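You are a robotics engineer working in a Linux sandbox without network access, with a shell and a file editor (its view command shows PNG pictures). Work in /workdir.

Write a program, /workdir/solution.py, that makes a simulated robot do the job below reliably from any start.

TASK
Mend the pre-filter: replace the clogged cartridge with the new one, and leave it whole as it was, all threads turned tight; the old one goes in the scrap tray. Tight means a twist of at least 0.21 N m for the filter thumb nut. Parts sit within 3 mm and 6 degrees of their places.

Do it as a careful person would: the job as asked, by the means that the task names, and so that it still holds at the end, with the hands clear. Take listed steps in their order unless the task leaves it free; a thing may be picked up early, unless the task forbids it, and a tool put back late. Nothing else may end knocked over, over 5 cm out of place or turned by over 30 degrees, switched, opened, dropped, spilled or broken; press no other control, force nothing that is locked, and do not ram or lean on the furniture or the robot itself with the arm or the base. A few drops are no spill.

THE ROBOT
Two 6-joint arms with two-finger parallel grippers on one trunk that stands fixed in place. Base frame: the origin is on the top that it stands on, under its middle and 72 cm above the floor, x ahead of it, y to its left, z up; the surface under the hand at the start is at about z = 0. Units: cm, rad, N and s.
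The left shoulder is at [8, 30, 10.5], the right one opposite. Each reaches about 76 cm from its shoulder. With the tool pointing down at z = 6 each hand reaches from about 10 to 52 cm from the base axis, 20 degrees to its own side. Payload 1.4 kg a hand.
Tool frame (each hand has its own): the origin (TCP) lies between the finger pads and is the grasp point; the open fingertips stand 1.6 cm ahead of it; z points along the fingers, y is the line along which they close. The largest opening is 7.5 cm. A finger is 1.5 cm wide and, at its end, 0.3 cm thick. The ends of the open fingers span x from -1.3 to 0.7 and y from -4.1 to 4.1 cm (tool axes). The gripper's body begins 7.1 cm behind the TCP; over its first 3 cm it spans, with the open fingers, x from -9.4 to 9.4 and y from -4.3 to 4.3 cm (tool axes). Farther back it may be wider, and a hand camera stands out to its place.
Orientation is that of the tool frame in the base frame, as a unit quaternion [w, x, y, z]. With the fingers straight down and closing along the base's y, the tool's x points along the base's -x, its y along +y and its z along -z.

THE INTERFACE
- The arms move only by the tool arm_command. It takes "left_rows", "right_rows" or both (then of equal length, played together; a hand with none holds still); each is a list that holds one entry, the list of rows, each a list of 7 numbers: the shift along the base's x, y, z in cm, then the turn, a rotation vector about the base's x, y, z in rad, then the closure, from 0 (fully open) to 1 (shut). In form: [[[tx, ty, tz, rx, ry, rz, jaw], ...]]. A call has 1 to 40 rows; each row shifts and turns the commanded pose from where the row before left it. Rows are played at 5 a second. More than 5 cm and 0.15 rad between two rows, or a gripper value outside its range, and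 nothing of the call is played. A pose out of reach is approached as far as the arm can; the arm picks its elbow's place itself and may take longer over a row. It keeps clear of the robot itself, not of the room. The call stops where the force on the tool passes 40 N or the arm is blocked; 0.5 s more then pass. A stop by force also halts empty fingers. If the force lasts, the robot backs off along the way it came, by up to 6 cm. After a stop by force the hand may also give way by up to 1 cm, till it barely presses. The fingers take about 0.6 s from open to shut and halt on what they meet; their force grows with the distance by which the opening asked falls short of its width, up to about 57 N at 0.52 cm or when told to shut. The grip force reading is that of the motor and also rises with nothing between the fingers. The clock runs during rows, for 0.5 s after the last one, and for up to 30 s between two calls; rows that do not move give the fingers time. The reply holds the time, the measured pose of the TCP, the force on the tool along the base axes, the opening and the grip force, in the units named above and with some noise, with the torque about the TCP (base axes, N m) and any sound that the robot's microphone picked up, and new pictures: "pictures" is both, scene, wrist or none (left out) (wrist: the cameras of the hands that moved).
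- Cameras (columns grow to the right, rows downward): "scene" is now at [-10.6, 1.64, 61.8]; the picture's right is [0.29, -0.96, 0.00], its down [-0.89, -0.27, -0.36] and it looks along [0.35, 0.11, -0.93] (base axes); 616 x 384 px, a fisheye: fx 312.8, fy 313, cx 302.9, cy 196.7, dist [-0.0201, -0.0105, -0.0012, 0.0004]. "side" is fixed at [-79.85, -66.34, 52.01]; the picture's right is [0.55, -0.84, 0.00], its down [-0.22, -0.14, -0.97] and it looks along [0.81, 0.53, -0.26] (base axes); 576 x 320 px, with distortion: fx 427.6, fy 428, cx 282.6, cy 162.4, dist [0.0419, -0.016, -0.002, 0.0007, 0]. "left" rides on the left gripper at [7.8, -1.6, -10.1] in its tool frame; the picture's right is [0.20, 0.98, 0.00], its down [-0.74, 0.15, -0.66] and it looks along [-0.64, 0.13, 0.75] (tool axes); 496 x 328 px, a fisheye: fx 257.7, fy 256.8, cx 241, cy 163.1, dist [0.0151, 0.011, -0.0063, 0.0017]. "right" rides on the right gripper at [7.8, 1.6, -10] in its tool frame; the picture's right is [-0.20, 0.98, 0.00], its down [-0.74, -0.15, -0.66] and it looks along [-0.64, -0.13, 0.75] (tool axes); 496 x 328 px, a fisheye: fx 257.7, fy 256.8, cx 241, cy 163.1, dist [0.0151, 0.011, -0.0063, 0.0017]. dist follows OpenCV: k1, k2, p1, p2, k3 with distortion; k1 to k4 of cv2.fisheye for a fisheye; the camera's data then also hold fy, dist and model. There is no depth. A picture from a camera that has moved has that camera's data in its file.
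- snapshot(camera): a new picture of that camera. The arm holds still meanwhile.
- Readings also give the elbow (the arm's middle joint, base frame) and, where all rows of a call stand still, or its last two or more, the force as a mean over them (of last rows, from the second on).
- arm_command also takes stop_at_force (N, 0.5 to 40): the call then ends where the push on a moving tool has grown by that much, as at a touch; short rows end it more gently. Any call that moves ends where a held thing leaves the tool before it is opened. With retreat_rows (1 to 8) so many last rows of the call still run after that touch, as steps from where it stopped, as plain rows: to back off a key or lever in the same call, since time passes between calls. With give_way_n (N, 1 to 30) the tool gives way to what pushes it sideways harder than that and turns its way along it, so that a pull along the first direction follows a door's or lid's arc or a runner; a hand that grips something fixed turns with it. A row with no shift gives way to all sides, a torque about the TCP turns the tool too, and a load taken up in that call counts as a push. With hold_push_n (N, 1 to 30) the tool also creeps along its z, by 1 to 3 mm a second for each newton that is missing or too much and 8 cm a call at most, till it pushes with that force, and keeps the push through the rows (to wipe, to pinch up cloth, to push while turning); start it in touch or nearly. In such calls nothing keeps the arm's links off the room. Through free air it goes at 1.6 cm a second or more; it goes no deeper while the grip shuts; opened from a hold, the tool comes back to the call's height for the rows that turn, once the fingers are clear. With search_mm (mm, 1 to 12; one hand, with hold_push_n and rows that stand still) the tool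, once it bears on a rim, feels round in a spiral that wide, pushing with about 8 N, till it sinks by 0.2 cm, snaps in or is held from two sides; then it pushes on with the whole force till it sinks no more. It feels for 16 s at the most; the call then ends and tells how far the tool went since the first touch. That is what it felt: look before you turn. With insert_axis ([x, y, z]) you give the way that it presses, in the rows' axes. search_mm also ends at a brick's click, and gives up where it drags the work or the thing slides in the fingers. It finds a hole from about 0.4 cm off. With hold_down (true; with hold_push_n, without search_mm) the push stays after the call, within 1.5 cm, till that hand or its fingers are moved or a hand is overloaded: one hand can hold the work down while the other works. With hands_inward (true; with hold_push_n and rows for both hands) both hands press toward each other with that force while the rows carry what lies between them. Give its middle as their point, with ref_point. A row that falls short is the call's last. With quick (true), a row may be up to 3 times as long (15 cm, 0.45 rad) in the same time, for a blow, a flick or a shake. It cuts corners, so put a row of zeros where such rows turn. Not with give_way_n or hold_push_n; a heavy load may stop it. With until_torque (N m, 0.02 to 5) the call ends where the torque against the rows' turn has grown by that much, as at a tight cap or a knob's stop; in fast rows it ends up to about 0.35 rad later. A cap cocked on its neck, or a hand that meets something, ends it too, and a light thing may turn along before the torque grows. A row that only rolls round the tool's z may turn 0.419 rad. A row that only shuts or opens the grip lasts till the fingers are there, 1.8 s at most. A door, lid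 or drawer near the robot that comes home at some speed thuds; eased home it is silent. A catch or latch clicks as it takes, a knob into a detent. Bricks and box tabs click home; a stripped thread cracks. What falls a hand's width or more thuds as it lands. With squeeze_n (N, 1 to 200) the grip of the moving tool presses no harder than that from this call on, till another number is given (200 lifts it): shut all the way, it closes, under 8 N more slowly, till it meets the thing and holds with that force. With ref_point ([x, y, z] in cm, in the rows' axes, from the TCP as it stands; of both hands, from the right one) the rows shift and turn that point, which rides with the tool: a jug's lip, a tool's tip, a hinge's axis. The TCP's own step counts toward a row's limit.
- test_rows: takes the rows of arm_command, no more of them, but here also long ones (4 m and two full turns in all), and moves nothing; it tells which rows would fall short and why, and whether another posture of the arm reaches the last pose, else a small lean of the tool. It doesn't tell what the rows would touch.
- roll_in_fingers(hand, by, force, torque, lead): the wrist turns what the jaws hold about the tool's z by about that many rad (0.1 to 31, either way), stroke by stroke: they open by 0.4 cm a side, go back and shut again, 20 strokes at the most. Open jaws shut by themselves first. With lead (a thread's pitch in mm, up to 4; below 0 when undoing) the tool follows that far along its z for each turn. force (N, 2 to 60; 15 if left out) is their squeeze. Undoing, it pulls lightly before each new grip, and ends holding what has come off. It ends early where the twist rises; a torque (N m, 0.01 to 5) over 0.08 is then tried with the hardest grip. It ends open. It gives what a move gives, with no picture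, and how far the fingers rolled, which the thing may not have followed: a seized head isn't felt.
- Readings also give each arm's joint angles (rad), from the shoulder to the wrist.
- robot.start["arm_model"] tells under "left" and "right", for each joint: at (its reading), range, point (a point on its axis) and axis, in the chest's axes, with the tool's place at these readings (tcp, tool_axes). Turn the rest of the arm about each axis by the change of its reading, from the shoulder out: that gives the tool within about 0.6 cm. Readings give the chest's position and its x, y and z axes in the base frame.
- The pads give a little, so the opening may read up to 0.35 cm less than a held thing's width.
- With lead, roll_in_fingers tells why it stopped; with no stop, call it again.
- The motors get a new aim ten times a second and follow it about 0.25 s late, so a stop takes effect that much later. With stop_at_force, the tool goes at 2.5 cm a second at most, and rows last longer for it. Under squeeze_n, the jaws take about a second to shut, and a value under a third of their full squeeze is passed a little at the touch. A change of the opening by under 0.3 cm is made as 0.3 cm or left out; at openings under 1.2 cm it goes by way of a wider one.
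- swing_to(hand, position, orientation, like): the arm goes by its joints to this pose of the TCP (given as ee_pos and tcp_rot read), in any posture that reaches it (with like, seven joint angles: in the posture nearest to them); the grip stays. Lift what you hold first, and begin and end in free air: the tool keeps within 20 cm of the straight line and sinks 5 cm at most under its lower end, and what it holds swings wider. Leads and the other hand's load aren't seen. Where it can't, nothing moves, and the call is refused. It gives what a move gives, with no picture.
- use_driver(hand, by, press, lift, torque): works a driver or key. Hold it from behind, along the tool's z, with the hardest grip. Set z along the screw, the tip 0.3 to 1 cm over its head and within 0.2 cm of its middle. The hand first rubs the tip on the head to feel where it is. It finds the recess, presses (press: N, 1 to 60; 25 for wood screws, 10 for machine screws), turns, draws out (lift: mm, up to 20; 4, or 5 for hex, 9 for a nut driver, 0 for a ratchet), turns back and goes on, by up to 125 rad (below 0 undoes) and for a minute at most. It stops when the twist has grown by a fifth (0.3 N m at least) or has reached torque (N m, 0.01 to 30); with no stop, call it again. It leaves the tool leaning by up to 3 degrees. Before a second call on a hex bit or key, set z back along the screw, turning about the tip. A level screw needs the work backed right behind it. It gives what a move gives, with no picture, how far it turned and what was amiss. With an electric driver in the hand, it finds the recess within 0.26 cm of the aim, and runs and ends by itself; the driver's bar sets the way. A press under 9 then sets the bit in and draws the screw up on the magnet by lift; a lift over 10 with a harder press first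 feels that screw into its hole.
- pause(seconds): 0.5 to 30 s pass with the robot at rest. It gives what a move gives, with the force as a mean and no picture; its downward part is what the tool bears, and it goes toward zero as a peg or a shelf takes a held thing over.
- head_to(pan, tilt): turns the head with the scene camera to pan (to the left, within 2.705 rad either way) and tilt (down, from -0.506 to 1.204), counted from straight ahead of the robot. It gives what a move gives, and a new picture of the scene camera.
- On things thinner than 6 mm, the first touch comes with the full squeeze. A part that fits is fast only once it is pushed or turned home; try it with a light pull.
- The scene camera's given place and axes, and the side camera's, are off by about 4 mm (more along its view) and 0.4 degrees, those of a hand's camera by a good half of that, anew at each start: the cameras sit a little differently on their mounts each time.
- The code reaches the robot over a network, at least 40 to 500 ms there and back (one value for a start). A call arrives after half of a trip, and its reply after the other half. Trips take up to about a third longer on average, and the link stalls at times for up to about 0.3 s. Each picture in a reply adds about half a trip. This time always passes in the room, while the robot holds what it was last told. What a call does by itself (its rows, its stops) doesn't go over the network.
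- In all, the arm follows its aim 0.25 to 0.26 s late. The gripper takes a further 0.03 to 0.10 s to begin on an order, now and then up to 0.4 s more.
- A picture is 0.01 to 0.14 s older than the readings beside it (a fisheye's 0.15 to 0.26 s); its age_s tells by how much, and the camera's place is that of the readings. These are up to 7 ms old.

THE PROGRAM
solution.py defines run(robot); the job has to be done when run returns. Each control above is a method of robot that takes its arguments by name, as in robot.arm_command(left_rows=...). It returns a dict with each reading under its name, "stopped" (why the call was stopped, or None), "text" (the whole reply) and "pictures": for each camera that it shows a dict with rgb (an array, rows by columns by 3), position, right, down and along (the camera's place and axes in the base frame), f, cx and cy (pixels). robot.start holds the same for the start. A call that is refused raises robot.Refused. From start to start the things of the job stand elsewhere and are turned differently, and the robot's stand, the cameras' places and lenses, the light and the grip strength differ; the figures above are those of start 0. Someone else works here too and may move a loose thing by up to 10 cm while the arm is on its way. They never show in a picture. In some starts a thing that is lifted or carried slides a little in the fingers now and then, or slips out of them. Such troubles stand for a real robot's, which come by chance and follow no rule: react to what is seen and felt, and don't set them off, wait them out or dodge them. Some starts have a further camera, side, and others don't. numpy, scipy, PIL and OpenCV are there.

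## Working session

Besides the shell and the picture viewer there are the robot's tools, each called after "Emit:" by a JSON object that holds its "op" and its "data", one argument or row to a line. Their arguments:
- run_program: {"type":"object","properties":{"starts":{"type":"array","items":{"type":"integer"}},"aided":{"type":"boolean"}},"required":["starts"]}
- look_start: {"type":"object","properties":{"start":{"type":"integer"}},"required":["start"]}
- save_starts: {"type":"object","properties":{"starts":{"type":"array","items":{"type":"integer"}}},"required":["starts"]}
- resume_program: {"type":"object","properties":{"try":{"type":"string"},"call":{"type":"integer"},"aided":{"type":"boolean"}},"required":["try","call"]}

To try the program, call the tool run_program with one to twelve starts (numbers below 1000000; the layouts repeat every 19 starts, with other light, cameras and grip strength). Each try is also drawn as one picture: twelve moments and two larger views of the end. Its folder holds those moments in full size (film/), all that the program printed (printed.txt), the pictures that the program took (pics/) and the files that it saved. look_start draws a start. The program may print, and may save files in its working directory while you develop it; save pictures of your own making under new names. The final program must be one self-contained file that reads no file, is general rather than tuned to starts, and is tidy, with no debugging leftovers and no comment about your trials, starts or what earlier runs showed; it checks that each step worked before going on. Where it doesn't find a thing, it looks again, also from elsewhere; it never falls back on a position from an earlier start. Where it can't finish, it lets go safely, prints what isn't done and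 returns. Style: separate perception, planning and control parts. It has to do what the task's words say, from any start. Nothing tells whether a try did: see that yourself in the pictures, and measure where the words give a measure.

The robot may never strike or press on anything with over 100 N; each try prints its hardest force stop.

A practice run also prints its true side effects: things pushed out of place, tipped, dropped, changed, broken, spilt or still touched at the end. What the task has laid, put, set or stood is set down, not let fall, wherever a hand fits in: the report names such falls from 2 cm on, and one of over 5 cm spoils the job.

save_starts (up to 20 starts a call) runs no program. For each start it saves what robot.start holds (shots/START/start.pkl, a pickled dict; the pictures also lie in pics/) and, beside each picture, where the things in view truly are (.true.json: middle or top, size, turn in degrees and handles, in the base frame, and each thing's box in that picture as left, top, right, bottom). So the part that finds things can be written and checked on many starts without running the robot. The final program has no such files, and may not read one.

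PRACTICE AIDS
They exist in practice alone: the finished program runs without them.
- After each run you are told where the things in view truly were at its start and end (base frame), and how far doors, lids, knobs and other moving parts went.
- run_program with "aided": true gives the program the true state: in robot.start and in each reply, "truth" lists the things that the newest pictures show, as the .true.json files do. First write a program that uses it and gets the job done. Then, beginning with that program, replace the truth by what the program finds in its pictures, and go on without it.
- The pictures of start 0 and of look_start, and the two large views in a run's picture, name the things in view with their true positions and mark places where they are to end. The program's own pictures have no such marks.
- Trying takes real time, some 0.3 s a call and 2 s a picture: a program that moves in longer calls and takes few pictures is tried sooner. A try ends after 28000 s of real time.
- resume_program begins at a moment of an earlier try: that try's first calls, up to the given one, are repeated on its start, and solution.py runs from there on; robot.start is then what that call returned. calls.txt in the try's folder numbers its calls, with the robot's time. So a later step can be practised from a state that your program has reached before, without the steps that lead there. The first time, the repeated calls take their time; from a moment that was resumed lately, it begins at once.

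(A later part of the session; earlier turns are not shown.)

```bash
cd /workdir; wc -l src/*.py; cat src/10_base.py src/20_shapes.py src/25_parts.py src/30_map.py
```

```text
  124 src/10_base.py
  303 src/20_shapes.py
   80 src/25_parts.py
  144 src/30_map.py
   54 src/35_see.py
  157 src/40_model.py
  194 src/50_plan.py
  245 src/60_arm.py
  578 src/70_job.py
 1879 total
"""Replace the clogged cartridge of a water pre-filter with one arm.

The filter is a stack on a threaded rod: cartridge, seal, barrel, cover, thumb
nut and cap.  The head camera maps the table, the hand camera calibrates the
arm on the filter, and every part is then measured where it stands and again in
the fingers.  Lengths are in cm, angles in rad, forces in N.
"""

from dataclasses import dataclass, replace
from functools import partial
from typing import NamedTuple

import cv2
import numpy as np
from scipy import ndimage
from scipy.spatial.transform import Rotation

# =============================================================================
# Geometry
# =============================================================================

UP = np.array([0.0, 0.0, 1.0])
FLAT = np.array([1.0, 1.0, 0.0])
norm = np.linalg.norm


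class Trouble(Exception):
    """A step could not be done."""


def rot(vector):
    return cv2.Rodrigues(np.asarray(vector, float))[0]


def rotvec(matrix):
    return Rotation.from_matrix(matrix).as_rotvec()


def wrap(angle):
    return (angle + np.pi) % (2 * np.pi) - np.pi


def unit(vectors):
    return vectors / (norm(vectors, axis=-1, keepdims=True) + 1e-12)


def heading(angle):
    """Level unit vector(s) at that angle from the x axis."""
    return np.stack([np.cos(angle), np.sin(angle), np.zeros_like(angle)], -1)


def ring(radius):
    return radius * heading(np.arange(24) * np.pi / 12)


def grid(radius, step):
    """Level offsets that fill a disc."""
    ticks = np.arange(-int(radius / step), int(radius / step) + 1) * step
    points = np.stack(np.meshgrid(ticks, ticks, [0.0]), -1).reshape(-1, 3)
    return points[norm(points, axis=1) <= radius + 1e-9]


def tool_axes(yaw, pitch=0.0):
    """Fingers down, leaning outward by pitch in the direction yaw."""
    return rot(yaw * UP) @ rot([0, -pitch, 0]) @ np.diag([-1.0, 1.0, -1.0])


def tool_yaw(axes):
    return np.arctan2(-axes[0, 1], axes[1, 1])


class Pose(NamedTuple):
    at: np.ndarray
    axes: np.ndarray = np.eye(3)

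    def outer(self, points):
        """From this frame into the one that it is given in."""
        return np.asarray(points) @ self.axes.T + self.at

    def inner(self, points):
        return (np.asarray(points) - self.at) @ self.axes

    def then(self, other):
        return Pose(self.outer(other.at), self.axes @ other.axes)

    def inverse(self):
        return Pose(-self.at @ self.axes, self.axes.T)

    def moved(self, shift):
        return Pose(self.at + shift, self.axes)

    def nudged(self, step):
        """Shifted by step[:3] and turned by step[3:], in its own axes."""
        return self.then(Pose(step[:3], rot(step[3:])))

    def toward(self, other, share):
        turn = rotvec(other.axes @ self.axes.T)
        return Pose(self.at + share * (other.at - self.at),
                    rot(share * turn) @ self.axes)

    @property
    def yaw(self):
        return np.arctan2(self.axes[1, 0], self.axes[0, 0])

    @property
    def tilt(self):
        return np.arccos(np.clip(self.axes[2, 2], -1, 1))


def upright(point, yaw):
    return Pose(point, rot(yaw * UP))


def tool_reading(reply, side):
    w, x, y, z = reply[side + "_tcp_rot"]
    return Pose(np.array(reply[side + "_ee_pos"], float),
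                Rotation.from_quat([x, y, z, w]).as_matrix())


def camera_reading(data):
    axes = np.array([data["right"], data["down"], data["along"]], float).T
    return Pose(np.array(data["position"], float),
                Rotation.from_matrix(axes).as_matrix())


# =============================================================================
# Perception: outlines of the things
# =============================================================================

# Colours are scaled so that the table's wood is (1, 1, 1).  A cue is the mix
# of red, green and blue that is higher inside an outline than outside it.
BLUE = (-1.0, 0.0, 0.5)
GREY = (-1.0, 0.0, 1.0)
GLASS = (-2.5, 0.5, 1.5)
DARK = (-0.8, -0.2, 0.0)
BRASS = (0.0, 0.0, -0.7)
ANY = (0.0, 0.0, 0.0)

# One finger's corners as (tool x, outward from its pad, tool z).
FINGER_TIP = [(-2.6, 0, -1.2), (-0.675, 0, 1.5), (0.57, 0, 1.54),
              (0.74, 0.2, 1.39), (0.68, 0.71, -1.2)]
FINGER_ROOT = [(0.7, 2.5, -4.9), (0.7, 2.7, -7.1), (0.7, 0, -7.1)]
FINGER_BACK = [(-6.5, 0, -6.7)]
HAND_UNDERSIDE = [(x, y, -7.1) for x in (-9.4, -4.7, 0, 4.7, 9.4) for y in (-4.3, 0, 4.3)]
HAND_BODY = [(-6, -7, -5), (-6, 7, -5), (4, 7, -8), (4, -7, -8)]


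def edge_rows(points, along, outward, cue):
    """Outline points, each with its tangent, its outer side and its cue."""
    columns = np.broadcast_arrays(points, along, outward, np.array(cue))
    return np.stack(columns, 1)


def spacing(eye):
    return 0.012 * norm(eye)


def line_edges(start, end, outward, cue, step):
    start, end = np.array(start, float), np.array(end, float)
    count = max(2, round(norm(end - start) / step))
    shares = (np.arange(count)[:, None] + 0.5) / count
    return edge_rows(start + shares * (end - start), unit(end - start),
                     np.array(outward, float), cue)


def ring_edges(radius, height, cue, step):
    count = max(16, round(2 * np.pi * radius / step))
    out = heading(np.arange(count) * 2 * np.pi / count)
    return edge_rows(radius * out + height * UP, np.cross(UP, out), out, cue)


@dataclass(frozen=True)
class Drum:
    """A cylinder round the z axis."""
    radius: float
    bottom: float
    top: float
    cue: tuple = None          # None: it only hides other edges
    lid: bool = False          # its top differs in colour from its side
    solid: bool = True

    def raised(self, height):
        return replace(self, bottom=self.bottom + height, top=self.top + height)

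    def edges(self, eye):
        if self.cue is None:
            return np.zeros((0, 4, 3))
        step = spacing(eye - self.top * UP)
        upper = ring_edges(self.radius, self.top, self.cue, step)
        lower = ring_edges(self.radius, self.bottom, self.cue, step)
        near = upper[:, 2] @ eye > self.radius
        rows = [upper[~near], lower[near]]
        if self.lid:
            rows.append(ring_edges(self.radius, self.top, ANY, step)[near])
        reach = norm(eye[:2])
        if reach > self.radius and self.top - self.bottom > 1.0:
            middle = np.arctan2(eye[1], eye[0])
            half = np.arccos(self.radius / reach)
            for out in heading(np.array([middle - half, middle + half])):
                rows.append(line_edges(self.radius * out + self.bottom * UP,
                                       self.radius * out + self.top * UP,
                                       out, self.cue, 2.5 * step))
        return np.concatenate(rows)

    def hides(self, eye, points, margin=0.12):
        ray = points - eye
        a = (ray[:, :2] ** 2).sum(1) + 1e-12
        b = ray[:, :2] @ eye[:2]
        gap = b * b - a * (eye[:2] @ eye[:2] - (self.radius + margin) ** 2)
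        root = np.sqrt(np.maximum(gap, 0))
        fall = np.minimum(ray[:, 2], -1e-9)
        enter = np.maximum((-b - root) / a, (self.top - eye[2]) / fall)
        leave = np.minimum((-b + root) / a, (self.bottom - eye[2]) / fall)
        return self.solid & (gap > 0) & (enter < np.minimum(leave, 0.995))


@dataclass(frozen=True)
class Rim:
    """The top of a clear tube's wall, which is all of the tube that shows."""
    radius: float
    bore: float
    top: float

    def edges(self, eye):
        step = spacing(eye - self.top * UP)
        inner = ring_edges(self.bore, self.top, GLASS, step)
        inner[:, 2] *= -1
        return np.concatenate([ring_edges(self.radius, self.top, GLASS, step), inner])

    def hides(self, eye, points):
        return np.zeros(len(points), bool)


@dataclass(frozen=True)
class Plate:
    """A level rectangle."""
    length: float
    width: float
    top: float
    cue: tuple

    def raised(self, height):
        return replace(self, top=self.top + height)

    def edges(self, eye):
        signs = np.array([(1, 1, 1), (-1, 1, 1), (-1, -1, 1), (1, -1, 1)])
        corners = signs * (self.length / 2, self.width / 2, self.top)
        return np.concatenate([
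            line_edges(a, b, unit((a + b) * FLAT), self.cue, 1.5 * spacing(eye))
            for a, b in zip(corners, np.roll(corners, -1, 0))])

    def hides(self, eye, points):
        return np.zeros(len(points), bool)


@dataclass(frozen=True)
class Fingers:
    """The two fingertips, in the tool's axes, seen from the point `origin`."""
    opening: float
    origin: np.ndarray

    def corners(self, outline, side):
        return (np.array(outline) + (0, self.opening / 2, 0)) * (1, side, 1) - self.origin

    def edges(self, eye):
        rows = []
        for side in (-1, 1):
            corners = self.corners(FINGER_TIP, side)
            for a, b in zip(corners, corners[1:]):
                outward = side * unit(np.cross(b - a, a - eye))
                rows.append(line_edges(a, b, outward, DARK, 0.2))
        return np.concatenate(rows)

    def hides(self, eye, points):
        return np.zeros(len(points), bool)


def outline(shape, pose, eye, blockers=()):
    """The edges of a shape that show from `eye`, in the shape's own frame.

    A shape is a tuple of pieces; blockers are (shape, pose) pairs before it.
    """
    found = []
    for piece in shape:
        rows = piece.edges(pose.inner(eye))
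        others = [(tuple(p for p in shape if p is not piece), pose), *blockers]
        for pieces, place in others:
            for other in pieces:
                points = place.inner(pose.outer(rows[:, 0]))
                rows = rows[~other.hides(place.inner(eye), points)]
        found.append(rows)
    return np.concatenate(found)


# =============================================================================
# Perception: fitting outlines to pictures
# =============================================================================

EDGE_STRENGTH = 0.045          # colour change per pixel that is half an edge
EDGE_NOISE = 0.7               # px


class Fit(NamedTuple):
    pose: Pose
    information: np.ndarray    # of a nudge of the pose, from the edges alone
    support: float             # share of the visible outline that was found
    count: int                 # outline points in view


class Picture:
    """A fisheye picture with the pose of its camera."""

    def __init__(self, data, pose, wood=1.0):
        self.rgb = (data["rgb"] / wood).astype(np.float32)
        self.pose = pose
        self.focal = np.array([data["f"], data.get("fy", data["f"])])
        self.centre = np.array([data["cx"], data["cy"]])
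        self.lens = np.r_[np.array(data["dist"], float)[3::-1], 1.0]
        self.clear = np.zeros(self.rgb.shape[:2], np.uint8)
        self.clear[3:-3, 3:-3] = 1

    def project(self, points):
        local = self.pose.inner(points)
        angle = np.arctan2(norm(local[..., :2], axis=-1), local[..., 2])
        bent = angle * np.polyval(self.lens, angle ** 2)
        return unit(local[..., :2]) * bent[..., None] * self.focal + self.centre

    def read(self, image, pixels):
        """The nearest pixels of an image of this picture's size."""
        rows, columns = self.clear.shape
        index = np.clip(np.round(pixels), 0, (columns - 1, rows - 1)).astype(int)
        return image[index[..., 1], index[..., 0]]

    def shows(self, pixels):
        return self.read(self.clear, pixels) > 0

    def colour(self, points):
        """Median colour at those of the points that are in view, or None."""
        pixels = self.project(points)
        pixels = pixels[self.shows(pixels)]
        return np.median(self.read(self.rgb, pixels), 0) if len(pixels) else None

    def hide(self, corners, margin=2):
        """Leave out the polygon with these corners in space."""
        shares = np.linspace(0, 1, 4, endpoint=False)[None, :, None]
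        sides = np.roll(corners, -1, 0) - corners
        border = (corners[:, None] + shares * sides[:, None]).reshape(-1, 3)
        polygon = [np.round(self.project(border)).astype(np.int32)]
        cv2.fillPoly(self.clear, polygon, 0)
        cv2.polylines(self.clear, polygon, True, 0, 2 * margin + 1)

    def trace(self, rows, pose):
        """Pixels and outward normals of outline points."""
        points = pose.outer(rows[:, 0])
        pixels = self.project(points)
        along, outward = (self.project(points + 0.01 * rows[:, k] @ pose.axes.T) - pixels
                          for k in (1, 2))
        normals = unit(along[:, ::-1] * (1, -1))
        return pixels, normals * np.sign((normals * outward).sum(1))[:, None]

    @staticmethod
    def response(slopes, cues):
        """Edge strength from the colour's outward slopes."""
        return np.where(cues.any(-1), -(slopes * cues).sum(-1),
                        0.5 * norm(slopes * (1.0, 0.8, 0.8), axis=-1))

    def find_edges(self, pixels, normals, cues, reach):
        """Distance along each normal to the best edge, and its weight."""
        steps = np.arange(-reach - 2, reach + 2.01, 0.5)
        line = pixels[:, None] + steps[:, None] * normals[:, None]
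        across = (normals[:, ::-1] * (1, -1))[:, None]
        profile = np.mean([cv2.remap(self.rgb, (line + k * across).astype(np.float32), None,
                                     cv2.INTER_CUBIC, borderMode=cv2.BORDER_REPLICATE)
                           for k in (-1, 0, 1)], 0)
        slopes = 2 * ndimage.gaussian_filter1d(profile, 1.5, axis=1, order=1)
        strength = self.response(slopes, cues[:, None])
        before, here, after = strength[:, 3:-5], strength[:, 4:-4], strength[:, 5:-3]
        steps = steps[4:-4]
        peaks = (here >= before) & (here > after) & (here > 0)
        merit = peaks * np.sqrt(np.abs(here)) * np.exp(-0.7 * (steps / reach) ** 2)
        best = np.arange(len(pixels)), merit.argmax(1)
        a, b, c = before[best], here[best], after[best]
        offset = steps[best[1]] + 0.25 * (a - c) / np.minimum(a - 2 * b + c, -1e-9) * peaks[best]
        return offset, peaks[best] * b ** 4 / (b ** 4 + EDGE_STRENGTH ** 4)

    def fit(self, shape, guess, spread, blockers=(), reach=5.0):
        """Refine a pose; `spread` is how far each part of a nudge may go."""
        prior = np.diag(1 / np.maximum(spread, 1e-4) ** 2)
        step = np.zeros(6)
        for reach in np.maximum(reach * np.array([1, 0.7, 0.5, 0.3, 0.2]).round(1), 2).round():
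            pose = guess.nudged(step)
            rows = outline(shape, pose, self.pose.at, blockers)
            rows = rows[self.shows(self.project(pose.outer(rows[:, 0])))]
            if len(rows) < 8:
                return Fit(guess, np.zeros((6, 6)), 0.0, len(rows))
            pixels, normals = self.trace(rows, pose)
            offset, weight = self.find_edges(pixels, normals, rows[:, 3], reach)
            slope = np.stack([
                ((self.project(pose.nudged(1e-3 * e).outer(rows[:, 0])) - pixels) * normals).sum(1)
                for e in np.eye(6)], 1) / 1e-3
            change = np.zeros(6)
            for scale in (reach, reach / 2, reach / 3, reach / 3):
                miss = offset - slope @ change
                trust = weight / (1 + (miss / scale) ** 2) ** 2 / EDGE_NOISE ** 2
                information = slope.T @ (trust[:, None] * slope)
                change = np.linalg.solve(information + prior,
                                         slope.T @ (trust * offset) - prior @ step)
            step = step + change
        support = np.mean(weight * np.exp(-(offset - slope @ change) ** 2 / 2))
        return Fit(guess.nudged(step), information, support, len(rows))

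    def scan(self, shape, guess, shifts, blockers=()):
        """How well the outline matches the picture at each shift of a pose."""
        rows = outline(shape, guess, self.pose.at, blockers)
        rows = rows[::1 + len(rows) // 70]
        if not len(rows):
            return np.zeros(len(shifts))
        normals = self.trace(rows, guess)[1]
        pixels = self.project(guess.outer(rows[:, 0]) + shifts[:, None])
        smooth = cv2.GaussianBlur(self.rgb, (0, 0), 1.3)
        slopes = sum(self.read(cv2.Sobel(smooth, -1, 1 - k, k, scale=1 / 8), pixels)
                     * normals[:, k, None] for k in (0, 1))
        strength = np.maximum(self.response(slopes, rows[:, 3]), 0)
        shown = self.shows(pixels)
        merit = shown * strength / (strength + EDGE_STRENGTH)
        return merit.sum(1) / np.maximum(shown.sum(1), 0.6 * len(rows))


# =============================================================================
# The things of the job
# =============================================================================

ROD_TOP = 13.1
FINGER_REACH = 1.6             # the fingertips stand this far beyond the TCP


@dataclass(frozen=True)
class Part:
    """A part of the stack; its frame stands in the middle of its underside."""
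    name: str
    drum: Drum
    height: float
    seat: float                # height of its underside in the whole filter
    gate: float                # height at which it can catch on the way down
    grip: float                # height of the TCP above its underside
    width: float               # as the fingers read it
    opening: float
    pitch: float               # least lean of the tool that holds it
    tint: tuple                # range of blue over red on its top
    clarity: float = 0.55      # least share of its outline that shows
    squeeze: float = 30.0
    rim: Rim = None

    @property
    def shape(self):
        return (self.rim or self.drum,)

    @property
    def top_ring(self):
        """Points on its top face."""
        radius = (self.rim.radius + self.rim.bore) / 2 if self.rim else 0.65 * self.drum.radius
        return ring(radius) + self.height * UP


CARTRIDGE = Drum(1.79, 0.0, 6.0, ANY, lid=True)
CAP = Part("cap", Drum(0.865, 0.0, 1.34, BLUE), 1.7, 12.4, ROD_TOP,
           2.05, 1.7, 4.0, 0.0, (2.0, 99))
NUT = Part("thumb nut", Drum(1.42, 0.1, 1.0, BRASS), 1.2, 11.1, ROD_TOP,
           2.0, 2.85, 4.6, 0.0, (0, 0.9))
COVER = Part("cover", Drum(2.85, 0.62, 1.51, BLUE), 1.5, 9.6, 12.46,
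             2.55, 5.6, 7.5, 0.0, (1.9, 99))
BARREL = Part("barrel", Drum(2.8, 0.0, 7.2, solid=False), 7.2, 3.0, 3.5,
              6.2, 5.4, 7.5, 0.25, (0.8, 2.4), 0.45, rim=Rim(2.8, 2.5, 7.2))
SEAL = Part("seal", Drum(1.9, 0.0, 1.05, DARK), 1.1, 9.0, ROD_TOP,
            2.05, 3.6, 6.0, 0.0, (1.1, 3.2), squeeze=16.0)
OLD = Part("clogged cartridge", CARTRIDGE, 6.0, 3.0, ROD_TOP,
           5.2, 3.35, 6.0, 0.25, (0, 1.25), 0.4)
NEW = Part("new cartridge", CARTRIDGE, 6.0, 3.0, ROD_TOP,
           4.8, 3.35, 6.0, 0.2, (1.25, 3.2), 0.45)

LOOSE_NUT = replace(NUT, seat=11.7)    # where its thread begins
THREAD_PITCH = 0.1
FULL_THREAD = 2 * np.pi * (LOOSE_NUT.seat - NUT.seat) / THREAD_PITCH
COVER_MIDDLE = 10.5
ROD = Drum(0.3, 3.0, ROD_TOP - 0.1, ANY)
BLOCK = Plate(9.63, 7.3, 2.87, GREY)
SCRAP_TRAY = Plate(11.9, 11.9, 2.45, GREY)
SCRAP_FLOOR = 0.4
FILTER_BULK = (Drum(6.5, 0.0, 3.0), Drum(3.0, 0.0, CAP.seat + CAP.height))
BLUE_TRAY_WIDTH = 10.0
BLUE_FLOOR = 0.5


def filter_shape(stack):
    """The filter's base with these parts on its rod."""
    pieces = [BLOCK]
    for part in stack:
        drum = part.drum.raised(part.seat)
        if part is BARREL:
            pieces.append(replace(drum, solid=COVER in stack))
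        elif part.seat >= COVER.seat or (COVER not in stack
                                         and (part is SEAL or BARREL not in stack)):
            pieces.append(drum)
    if not stack:
        pieces.append(ROD)
    return tuple(pieces)


# =============================================================================
# Perception: the table, from the head camera
# =============================================================================

def tint(rgb):
    return rgb[..., 2] / (rgb[..., 0] + 1e-3)


def is_wood(rgb):
    logs = np.log(np.maximum(rgb, 1e-3))
    return ((np.abs(logs[..., 2] - logs[..., 0]) < 0.27)
            & (np.abs(logs[..., 1] - logs[..., 0]) < 0.13) & (rgb[..., 0] > 0.4))


def is_tray_blue(rgb):
    return ((tint(rgb) > 2.1) & (rgb[..., 2] > 0.7)
            & (np.abs(rgb[..., 1] - 0.57 * rgb[..., 2]) < 0.1 * rgb[..., 2]))


def best_of(fits):
    return max(filter(None, fits), key=lambda fit: fit.support * fit.count, default=None)


def best_fit(picture, shape, guess, radius, spread, blockers=(), turns=(0.0,), accept=None):
    """The best match of a standing shape within `radius` of a guess."""
    step = spacing(picture.pose.at - guess.outer(max(piece.top for piece in shape) * UP))
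    shifts, starts = grid(radius, 0.8 * step), []
    for turn in turns:
        pose = guess.nudged(np.r_[np.zeros(5), turn])
        merit = picture.scan(shape, pose, shifts, blockers)
        for _ in range(3):
            best = merit.argmax()
            starts.append((merit[best], pose.moved(shifts[best])))
            merit[norm(shifts - shifts[best], axis=1) < 4 * step] = 0
    starts.sort(key=lambda start: -start[0])
    fits = [picture.fit(shape, pose, spread, blockers, reach=4) for _, pose in starts[:4]]
    fits = [fit for fit in fits if accept is None or accept(fit.pose)]
    return max(fits, key=lambda fit: fit.support * min(1, fit.count / 40),
               default=Fit(guess, np.zeros((6, 6)), 0.0, 0))


class TableMap:
    """Which cells of the table are bare wood, and what stands on the others."""

    CELL = 0.5
    CORNER = np.array([-15.0, -70.0, 0.0])
    LARGE = 9.0                # a thing of this radius may be tall, like the leaflet
    STEEPEST = 2.2             # it is taken to rise so fast from its near edge
    SPREAD = np.array([0.5, 0.5, 0.2, 0.004, 0.004, 0.15])

    def __init__(self):
        index = np.stack(np.meshgrid(np.arange(140), np.arange(280), [0], indexing="ij"), -1)
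        self.cells = self.CORNER + self.CELL * index[:, :, 0]
        self.wood, self.blue, self.large = np.zeros((3, *self.cells.shape[:2]), bool)
        self.tone = None
        self.picture = None

    def add(self, data, limbs):
        """Take in a picture; limbs are (point, radius) balls that hide the table."""
        if self.tone is None:
            front = grid(14, 1) * (1, 2.5, 1) + (17, 0, 0)
            self.tone = Picture(data, camera_reading(data)).colour(front)
        picture = Picture(data, camera_reading(data), self.tone)
        for point, radius in limbs:
            size = picture.focal[0] * radius / norm(point - picture.pose.at)
            cv2.circle(picture.clear, picture.project(point).astype(int), int(size), 0, -1)
        pixels = picture.project(self.cells)
        colours = picture.read(cv2.GaussianBlur(picture.rgb, (0, 0), 1.0), pixels)
        self.wood = is_wood(colours) | (self.wood & ~picture.shows(pixels))
        self.blue |= is_tray_blue(colours)
        taken = ~ndimage.binary_opening(self.wood, np.ones((7, 7)))
        deep = self._depth(taken) > self.LARGE
        self.large = taken & (self._depth(~deep) < 1.45 * self.LARGE)
        self.picture = picture

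    def _depth(self, layer):
        """How far inside the marked region each cell lies."""
        return ndimage.distance_transform_edt(layer) * self.CELL

    def read(self, layer, points):
        index = np.round((points - self.CORNER) / self.CELL).astype(int)[..., :2]
        index = np.clip(index, 0, np.array(layer.shape) - 1)
        return layer[index[..., 0], index[..., 1]]

    def clearance(self, points):
        """Distance to the nearest cell that is not bare wood."""
        taken = ndimage.binary_opening(~self.wood, np.ones((2, 2)))
        return self.read(self._depth(~taken), points)

    def rise(self, points):
        """How tall a large thing may be at these places."""
        inward = unit((self.picture.pose.at - points) * FLAT)
        lines = points[:, None] + np.arange(13)[:, None] * inward[:, None]
        return self.STEEPEST * self.read(self.large, lines).cumprod(1).sum(1)

    def headroom(self, pose):
        """Height of the hand at a pose over the large things."""
        body = pose.outer(HAND_UNDERSIDE)
        return (body[:, 2] - self.rise(body)).min()

    def wood_near(self, point, radius):
        return self.cells[self.wood & (norm((self.cells - point) * FLAT, axis=-1) < radius)]

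    def _islands(self):
        """Middles of the things that have mostly wood around them."""
        taken = ndimage.gaussian_filter((~self.wood).astype(float), 3 / self.CELL)
        peaks = (taken == ndimage.maximum_filter(taken, 9)) & (taken > 0.4)
        return [point for point in self.cells[peaks] if self._stands_free(point)]

    def _stands_free(self, point, share=0.35):
        return self.read(self.wood, point + ring(10)).mean() > share

    def _find(self, shape, radius, turns, probe, tints, taken=()):
        def accept(pose):
            colour = self.picture.colour(pose.outer(probe))
            return (colour is not None and tints[0] < tint(colour) < tints[1]
                    and self._stands_free(pose.at)
                    and all(norm(pose.at - point) > 9 for point in taken))

        fits = [best_fit(self.picture, shape, Pose(point), radius, self.SPREAD,
                         turns=turns, accept=accept) for point in self._islands()]
        return best_of(fit for fit in fits if fit.support > 0.45 and fit.count > 9)

    def find_filter(self, stack):
        return self._find(filter_shape(stack), 7, np.arange(12) * np.pi / 12,
                          ring(2.3) + NUT.seat * UP, COVER.tint)

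    def find_scrap_tray(self, taken):
        return self._find((SCRAP_TRAY,), 4, np.arange(8) * np.pi / 16,
                          grid(4, 1), (0.9, 2.1), taken)

    def find_blue_tray(self, base):
        """The middle of the largest blue patch off the filter and the trunk, or None."""
        eye, cover = self.picture.pose.at, base + COVER_MIDDLE * UP
        behind_cover = eye + (cover - eye) * eye[2] / (eye[2] - cover[2])
        blue = (self.blue & (self.cells[..., 0] > 5) & (norm(self.cells - base, axis=-1) > 8)
                & (norm(self.cells - behind_cover, axis=-1) > 5.5))
        share = ndimage.uniform_filter(blue.astype(float), int(BLUE_TRAY_WIDTH / self.CELL))
        for index in np.argsort(-share, axis=None)[:np.count_nonzero(share > 0.2)]:
            point = self.cells.reshape(-1, 3)[index]
            if self._stands_free(point, 0.5):
                return self.cells[blue & (norm(self.cells - point, axis=-1) < 8)].mean(0)
        return None
```

```bash
cd /workdir; cat src/35_see.py src/40_model.py
```

```text
# =============================================================================
# Perception: the things, from the hand camera
# =============================================================================
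# Each function searches within `radius` of a guess and gives None if it fails.

NEAR, FAR = 2.5, 12.0
STANDING = np.array([0.5, 0.5, 0.12, 0.005, 0.005, 0.1])
ANY_WAY = np.array([1.0, 1.0, 1.0, 0.04, 0.04, 0.15])


def half_turn(radius):
    """Turns to try for an oblong: only a thing that was moved may have turned."""
    return np.arange(12) * np.pi / 12 if radius > 2 * NEAR else (0.0,)


def see_landmark(picture, stack, guess, radius):
    """Fit of the whole filter about its cover, for a camera whose pose is unsure."""
    shape = tuple(piece.raised(-COVER_MIDDLE) for piece in filter_shape(stack))
    top = best_fit(picture, shape[1:], guess.moved(COVER_MIDDLE * UP), radius, ANY_WAY)
    fit = best_of(picture.fit(shape, top.pose.nudged(np.r_[np.zeros(5), turn]), ANY_WAY, reach=7)
                  for turn in half_turn(radius))
    return fit if fit.support > 0.6 and fit.count > 60 else None


def see_filter(picture, stack, guess, radius, blockers=()):
    fit = best_fit(picture, filter_shape(stack), guess, radius, STANDING, blockers,
                   half_turn(radius))
    if fit.support > 0.5 and fit.count > 40:
        return upright(fit.pose.outer(ROD_TOP * UP) * FLAT, fit.pose.yaw)
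    return None


def see_part(picture, part, guess, radius, unsure=0.15):
    """A standing part, whose height is known to within `unsure`."""
    def accept(pose):
        colour = picture.colour(pose.outer(part.top_ring))
        return colour is not None and part.tint[0] < tint(colour) < part.tint[1]

    spread = np.array([0.5, 0.5, unsure if radius <= NEAR else 0.5, 0.01, 0.01, 0.0])
    fit = best_fit(picture, part.shape, guess, radius, spread, accept=accept)
    return Pose(fit.pose.at) if fit.support > part.clarity and fit.count > 15 else None


def see_scrap_tray(picture, guess, radius, blockers=()):
    spread = np.array([1.0, 1.0, 0.8, 0.02, 0.02, 0.15])
    fit = best_fit(picture, (SCRAP_TRAY,), guess, radius, spread, blockers, half_turn(radius)[:6])
    return upright(fit.pose.at, fit.pose.yaw) if fit.support > 0.45 and fit.count > 30 else None


def see_held(picture, part, guess, unsure):
    """A part in the fingers; its frame has its y along the line of the grip."""
    fit = picture.fit(part.shape, guess, np.array([0.3, 0.08, unsure, 0.01, 0.02, 0.0]))
    return fit.pose if fit.support > (1.0 if part.rim else 0.6) * part.clarity else None

# =============================================================================
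# Perception: where the arm truly is
# =============================================================================

JOINTS = [0, 1, 3, 4, 5, 6]    # the third of the seven readings is no joint
LEAST_BEND = 0.45              # of the elbow; a straighter arm cannot follow a line
BACKLASH = np.array([2.8, 0.6, 0.6, 1.7, 2.0, 3.5]) * 1e-3


class Sighting(NamedTuple):
    """An upright landmark as the hand camera saw it."""
    angles: np.ndarray
    pose: Pose                 # in the camera's frame
    weight: np.ndarray         # of its place and its lean
    height: float              # its true height


class ArmModel:
    """Kinematics as read, and as corrected by the hand camera.

    The corrections are a shift and a turn of the arm's foot, an offset for each
    later joint, and the camera's place on the hand.
    """

    SPREAD = np.array([1.0] * 3 + [0.003, 0.008, 0.025] + [0.04] * 5)
    MOUNT_SPREAD = np.array([0.25] * 3 + [0.004] * 3)
    VIEW_NOISE = np.array([0.04] * 3 + [0.002] * 2)

    def __init__(self, start, side):
        model, chest = start["arm_model"][side], np.array(start["chest position"])
        self.side = side
        self.rest = np.array(model["at"])[JOINTS]
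        self.limits = np.array(model["range"])[JOINTS]
        self.limits[2, 0] = LEAST_BEND
        self.pivots = np.array(model["point"])[JOINTS] + chest
        self.hinges = unit(np.array(model["axis"])[JOINTS])
        self.tool = Pose(np.array(model["tcp"]) + chest,
                         Rotation.from_matrix(np.array(model["tool_axes"]).T).as_matrix())
        self.foot = self.pivots[0] * FLAT
        self.drawn_mount = tool_reading(start, side).inverse().then(
            camera_reading(start["pictures"][side]))
        self.mount, self.mount_support = self.drawn_mount, 0.0
        self.errors = np.zeros(11)

    def chain(self, angles):
        """The tool's pose, and each joint's place and axis, as they read."""
        link, places, axes = Pose(np.zeros(3)), [], []
        for pivot, hinge, angle in zip(self.pivots, self.hinges, angles - self.rest):
            places.append(link.outer(pivot))
            axes.append(link.axes @ hinge)
            turn = rot(hinge * angle)
            link = link.then(Pose(pivot - turn @ pivot, turn))
        return link.then(self.tool), np.array(places), np.array(axes)

    def as_read(self, angles):
        return self.chain(angles)[0]

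    def _corrections(self):
        turn = rot(self.errors[3:6])
        return (Pose(self.foot - turn @ self.foot + self.errors[:3], turn),
                np.r_[0, self.errors[6:]])

    def pose(self, angles):
        """The tool's true pose."""
        footing, offsets = self._corrections()
        return footing.then(self.as_read(angles + offsets))

    def solve(self, pose, near):
        """Joint angles for a true pose, and their margin to the joints' stops."""
        footing, offsets = self._corrections()
        goal, angles = footing.inverse().then(pose), near + offsets
        for _ in range(60):
            tool, places, axes = self.chain(angles)
            miss = np.r_[goal.at - tool.at, 20 * rotvec(goal.axes @ tool.axes.T)]
            if norm(miss) < 1e-3:
                break
            slope = np.vstack([np.cross(axes, tool.at - places).T, 20 * axes.T])
            step = np.linalg.solve(slope.T @ slope + 0.5 * np.eye(6), slope.T @ miss)
            angles = angles + step * min(1, 0.4 / np.abs(step).max())
        angles = angles - offsets
        margin = np.minimum(angles - self.limits[:, 0], self.limits[:, 1] - angles).min()
        return angles, min(margin, 1 - 20 * norm(miss))

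    def clipped(self, angles):
        """The angles, kept off the joints' stops."""
        return np.clip(angles, self.limits[:, 0] + 0.02, self.limits[:, 1] - 0.02)

    def angles_of(self, reply):
        """Joint readings, refined by the finer reading of the tool's pose."""
        angles = np.array(reply[self.side + "_joint angles"])[JOINTS]
        tool, places, axes = self.chain(angles)
        read = tool_reading(reply, self.side)
        slope = np.vstack([np.cross(axes, tool.at - places).T / 0.006,
                           axes.T / 0.0009, np.eye(6) / 0.0006])
        miss = np.r_[(read.at - tool.at) / 0.006,
                     rotvec(read.axes @ tool.axes.T) / 0.0009, np.zeros(6)]
        return angles + np.linalg.lstsq(slope, miss, rcond=None)[0]

    def limbs(self, angles):
        """Balls, as (point, radius), that cover the arm and its hand."""
        tool, places, _ = self.chain(angles)
        balls = [(a + share * (b - a), 5.0) for a, b in zip(places, places[1:])
                 for share in np.linspace(0, 1, 2 + int(norm(b - a) / 3))]
        hand = [((5, 0, -10), 7.0), ((-4, 0, -9), 7.5), ((0, 0, -3), 6.5)]
        return balls + [(tool.outer(point), radius) for point, radius in hand]

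    def bearing(self, point):
        return np.arctan2(*(point - self.foot)[1::-1])

    def range(self, point):
        return norm((point - self.foot)[..., :2], axis=-1)

    def fit_mount(self, data, opening, wood):
        """Take the camera's place on the hand from the fingertips in its picture."""
        drawn = self.drawn_mount
        picture = Picture(data, Pose(np.zeros(3), drawn.axes), wood)
        fit = picture.fit((Fingers(opening, drawn.at),), Pose(np.zeros(3)),
                          self.MOUNT_SPREAD, reach=12)
        if fit.support > self.mount_support:
            self.mount = Pose(drawn.at).then(fit.pose.inverse()).then(picture.pose)
            self.mount_support = fit.support

    def sighting(self, angles, picture, fit, height):
        turn = np.kron(np.eye(2), fit.pose.axes)[:5, :5]
        scatter = np.linalg.inv(fit.information + 1e-2 * np.eye(6))[:5, :5]
        scatter = turn @ scatter @ turn.T + np.diag(self.VIEW_NOISE ** 2)
        return Sighting(angles, picture.pose.inverse().then(fit.pose),
                        np.linalg.inv(scatter), height)

    def calibrate(self, sightings, landmark, spread):
        """Fit the corrections to sightings of one landmark; gives its place and the misfit."""
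        prior = np.diag(1 / np.r_[self.SPREAD, spread, spread] ** 2)
        shift = np.zeros(2)
        for _ in range(6):
            footing, offsets = self._corrections()
            normal, pull, misses = prior.copy(), -prior @ np.r_[self.errors, shift], []
            for seen in sightings:
                tool, places, axes = self.chain(seen.angles + offsets)
                pose = footing.then(tool).then(self.mount).then(seen.pose)
                miss = np.r_[np.r_[landmark[:2] + shift, seen.height] - pose.at,
                             np.cross(pose.axes[:, 2], UP)[:2]]
                axes = np.vstack([np.eye(3), axes[1:] @ footing.axes.T])
                places = footing.outer(np.vstack([[self.foot] * 3, places[1:]]))
                slope = np.zeros((5, 13))
                slope[:3, :3] = np.eye(3)
                slope[:3, 3:11] = np.cross(axes, pose.at - places).T
                slope[3:, 3:11] = axes.T[:2]
                slope[:2, 11:] = -np.eye(2)
                weight = seen.weight / np.sqrt(1 + miss @ seen.weight @ miss / 25)
                normal += slope.T @ weight @ slope
                pull += slope.T @ weight @ miss
                misses.append(norm(miss[:3]))
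            step = np.linalg.solve(normal, pull)
            self.errors, shift = self.errors + step[:11], shift + step[11:]
        return landmark + np.r_[shift, 0], np.mean(misses)
```

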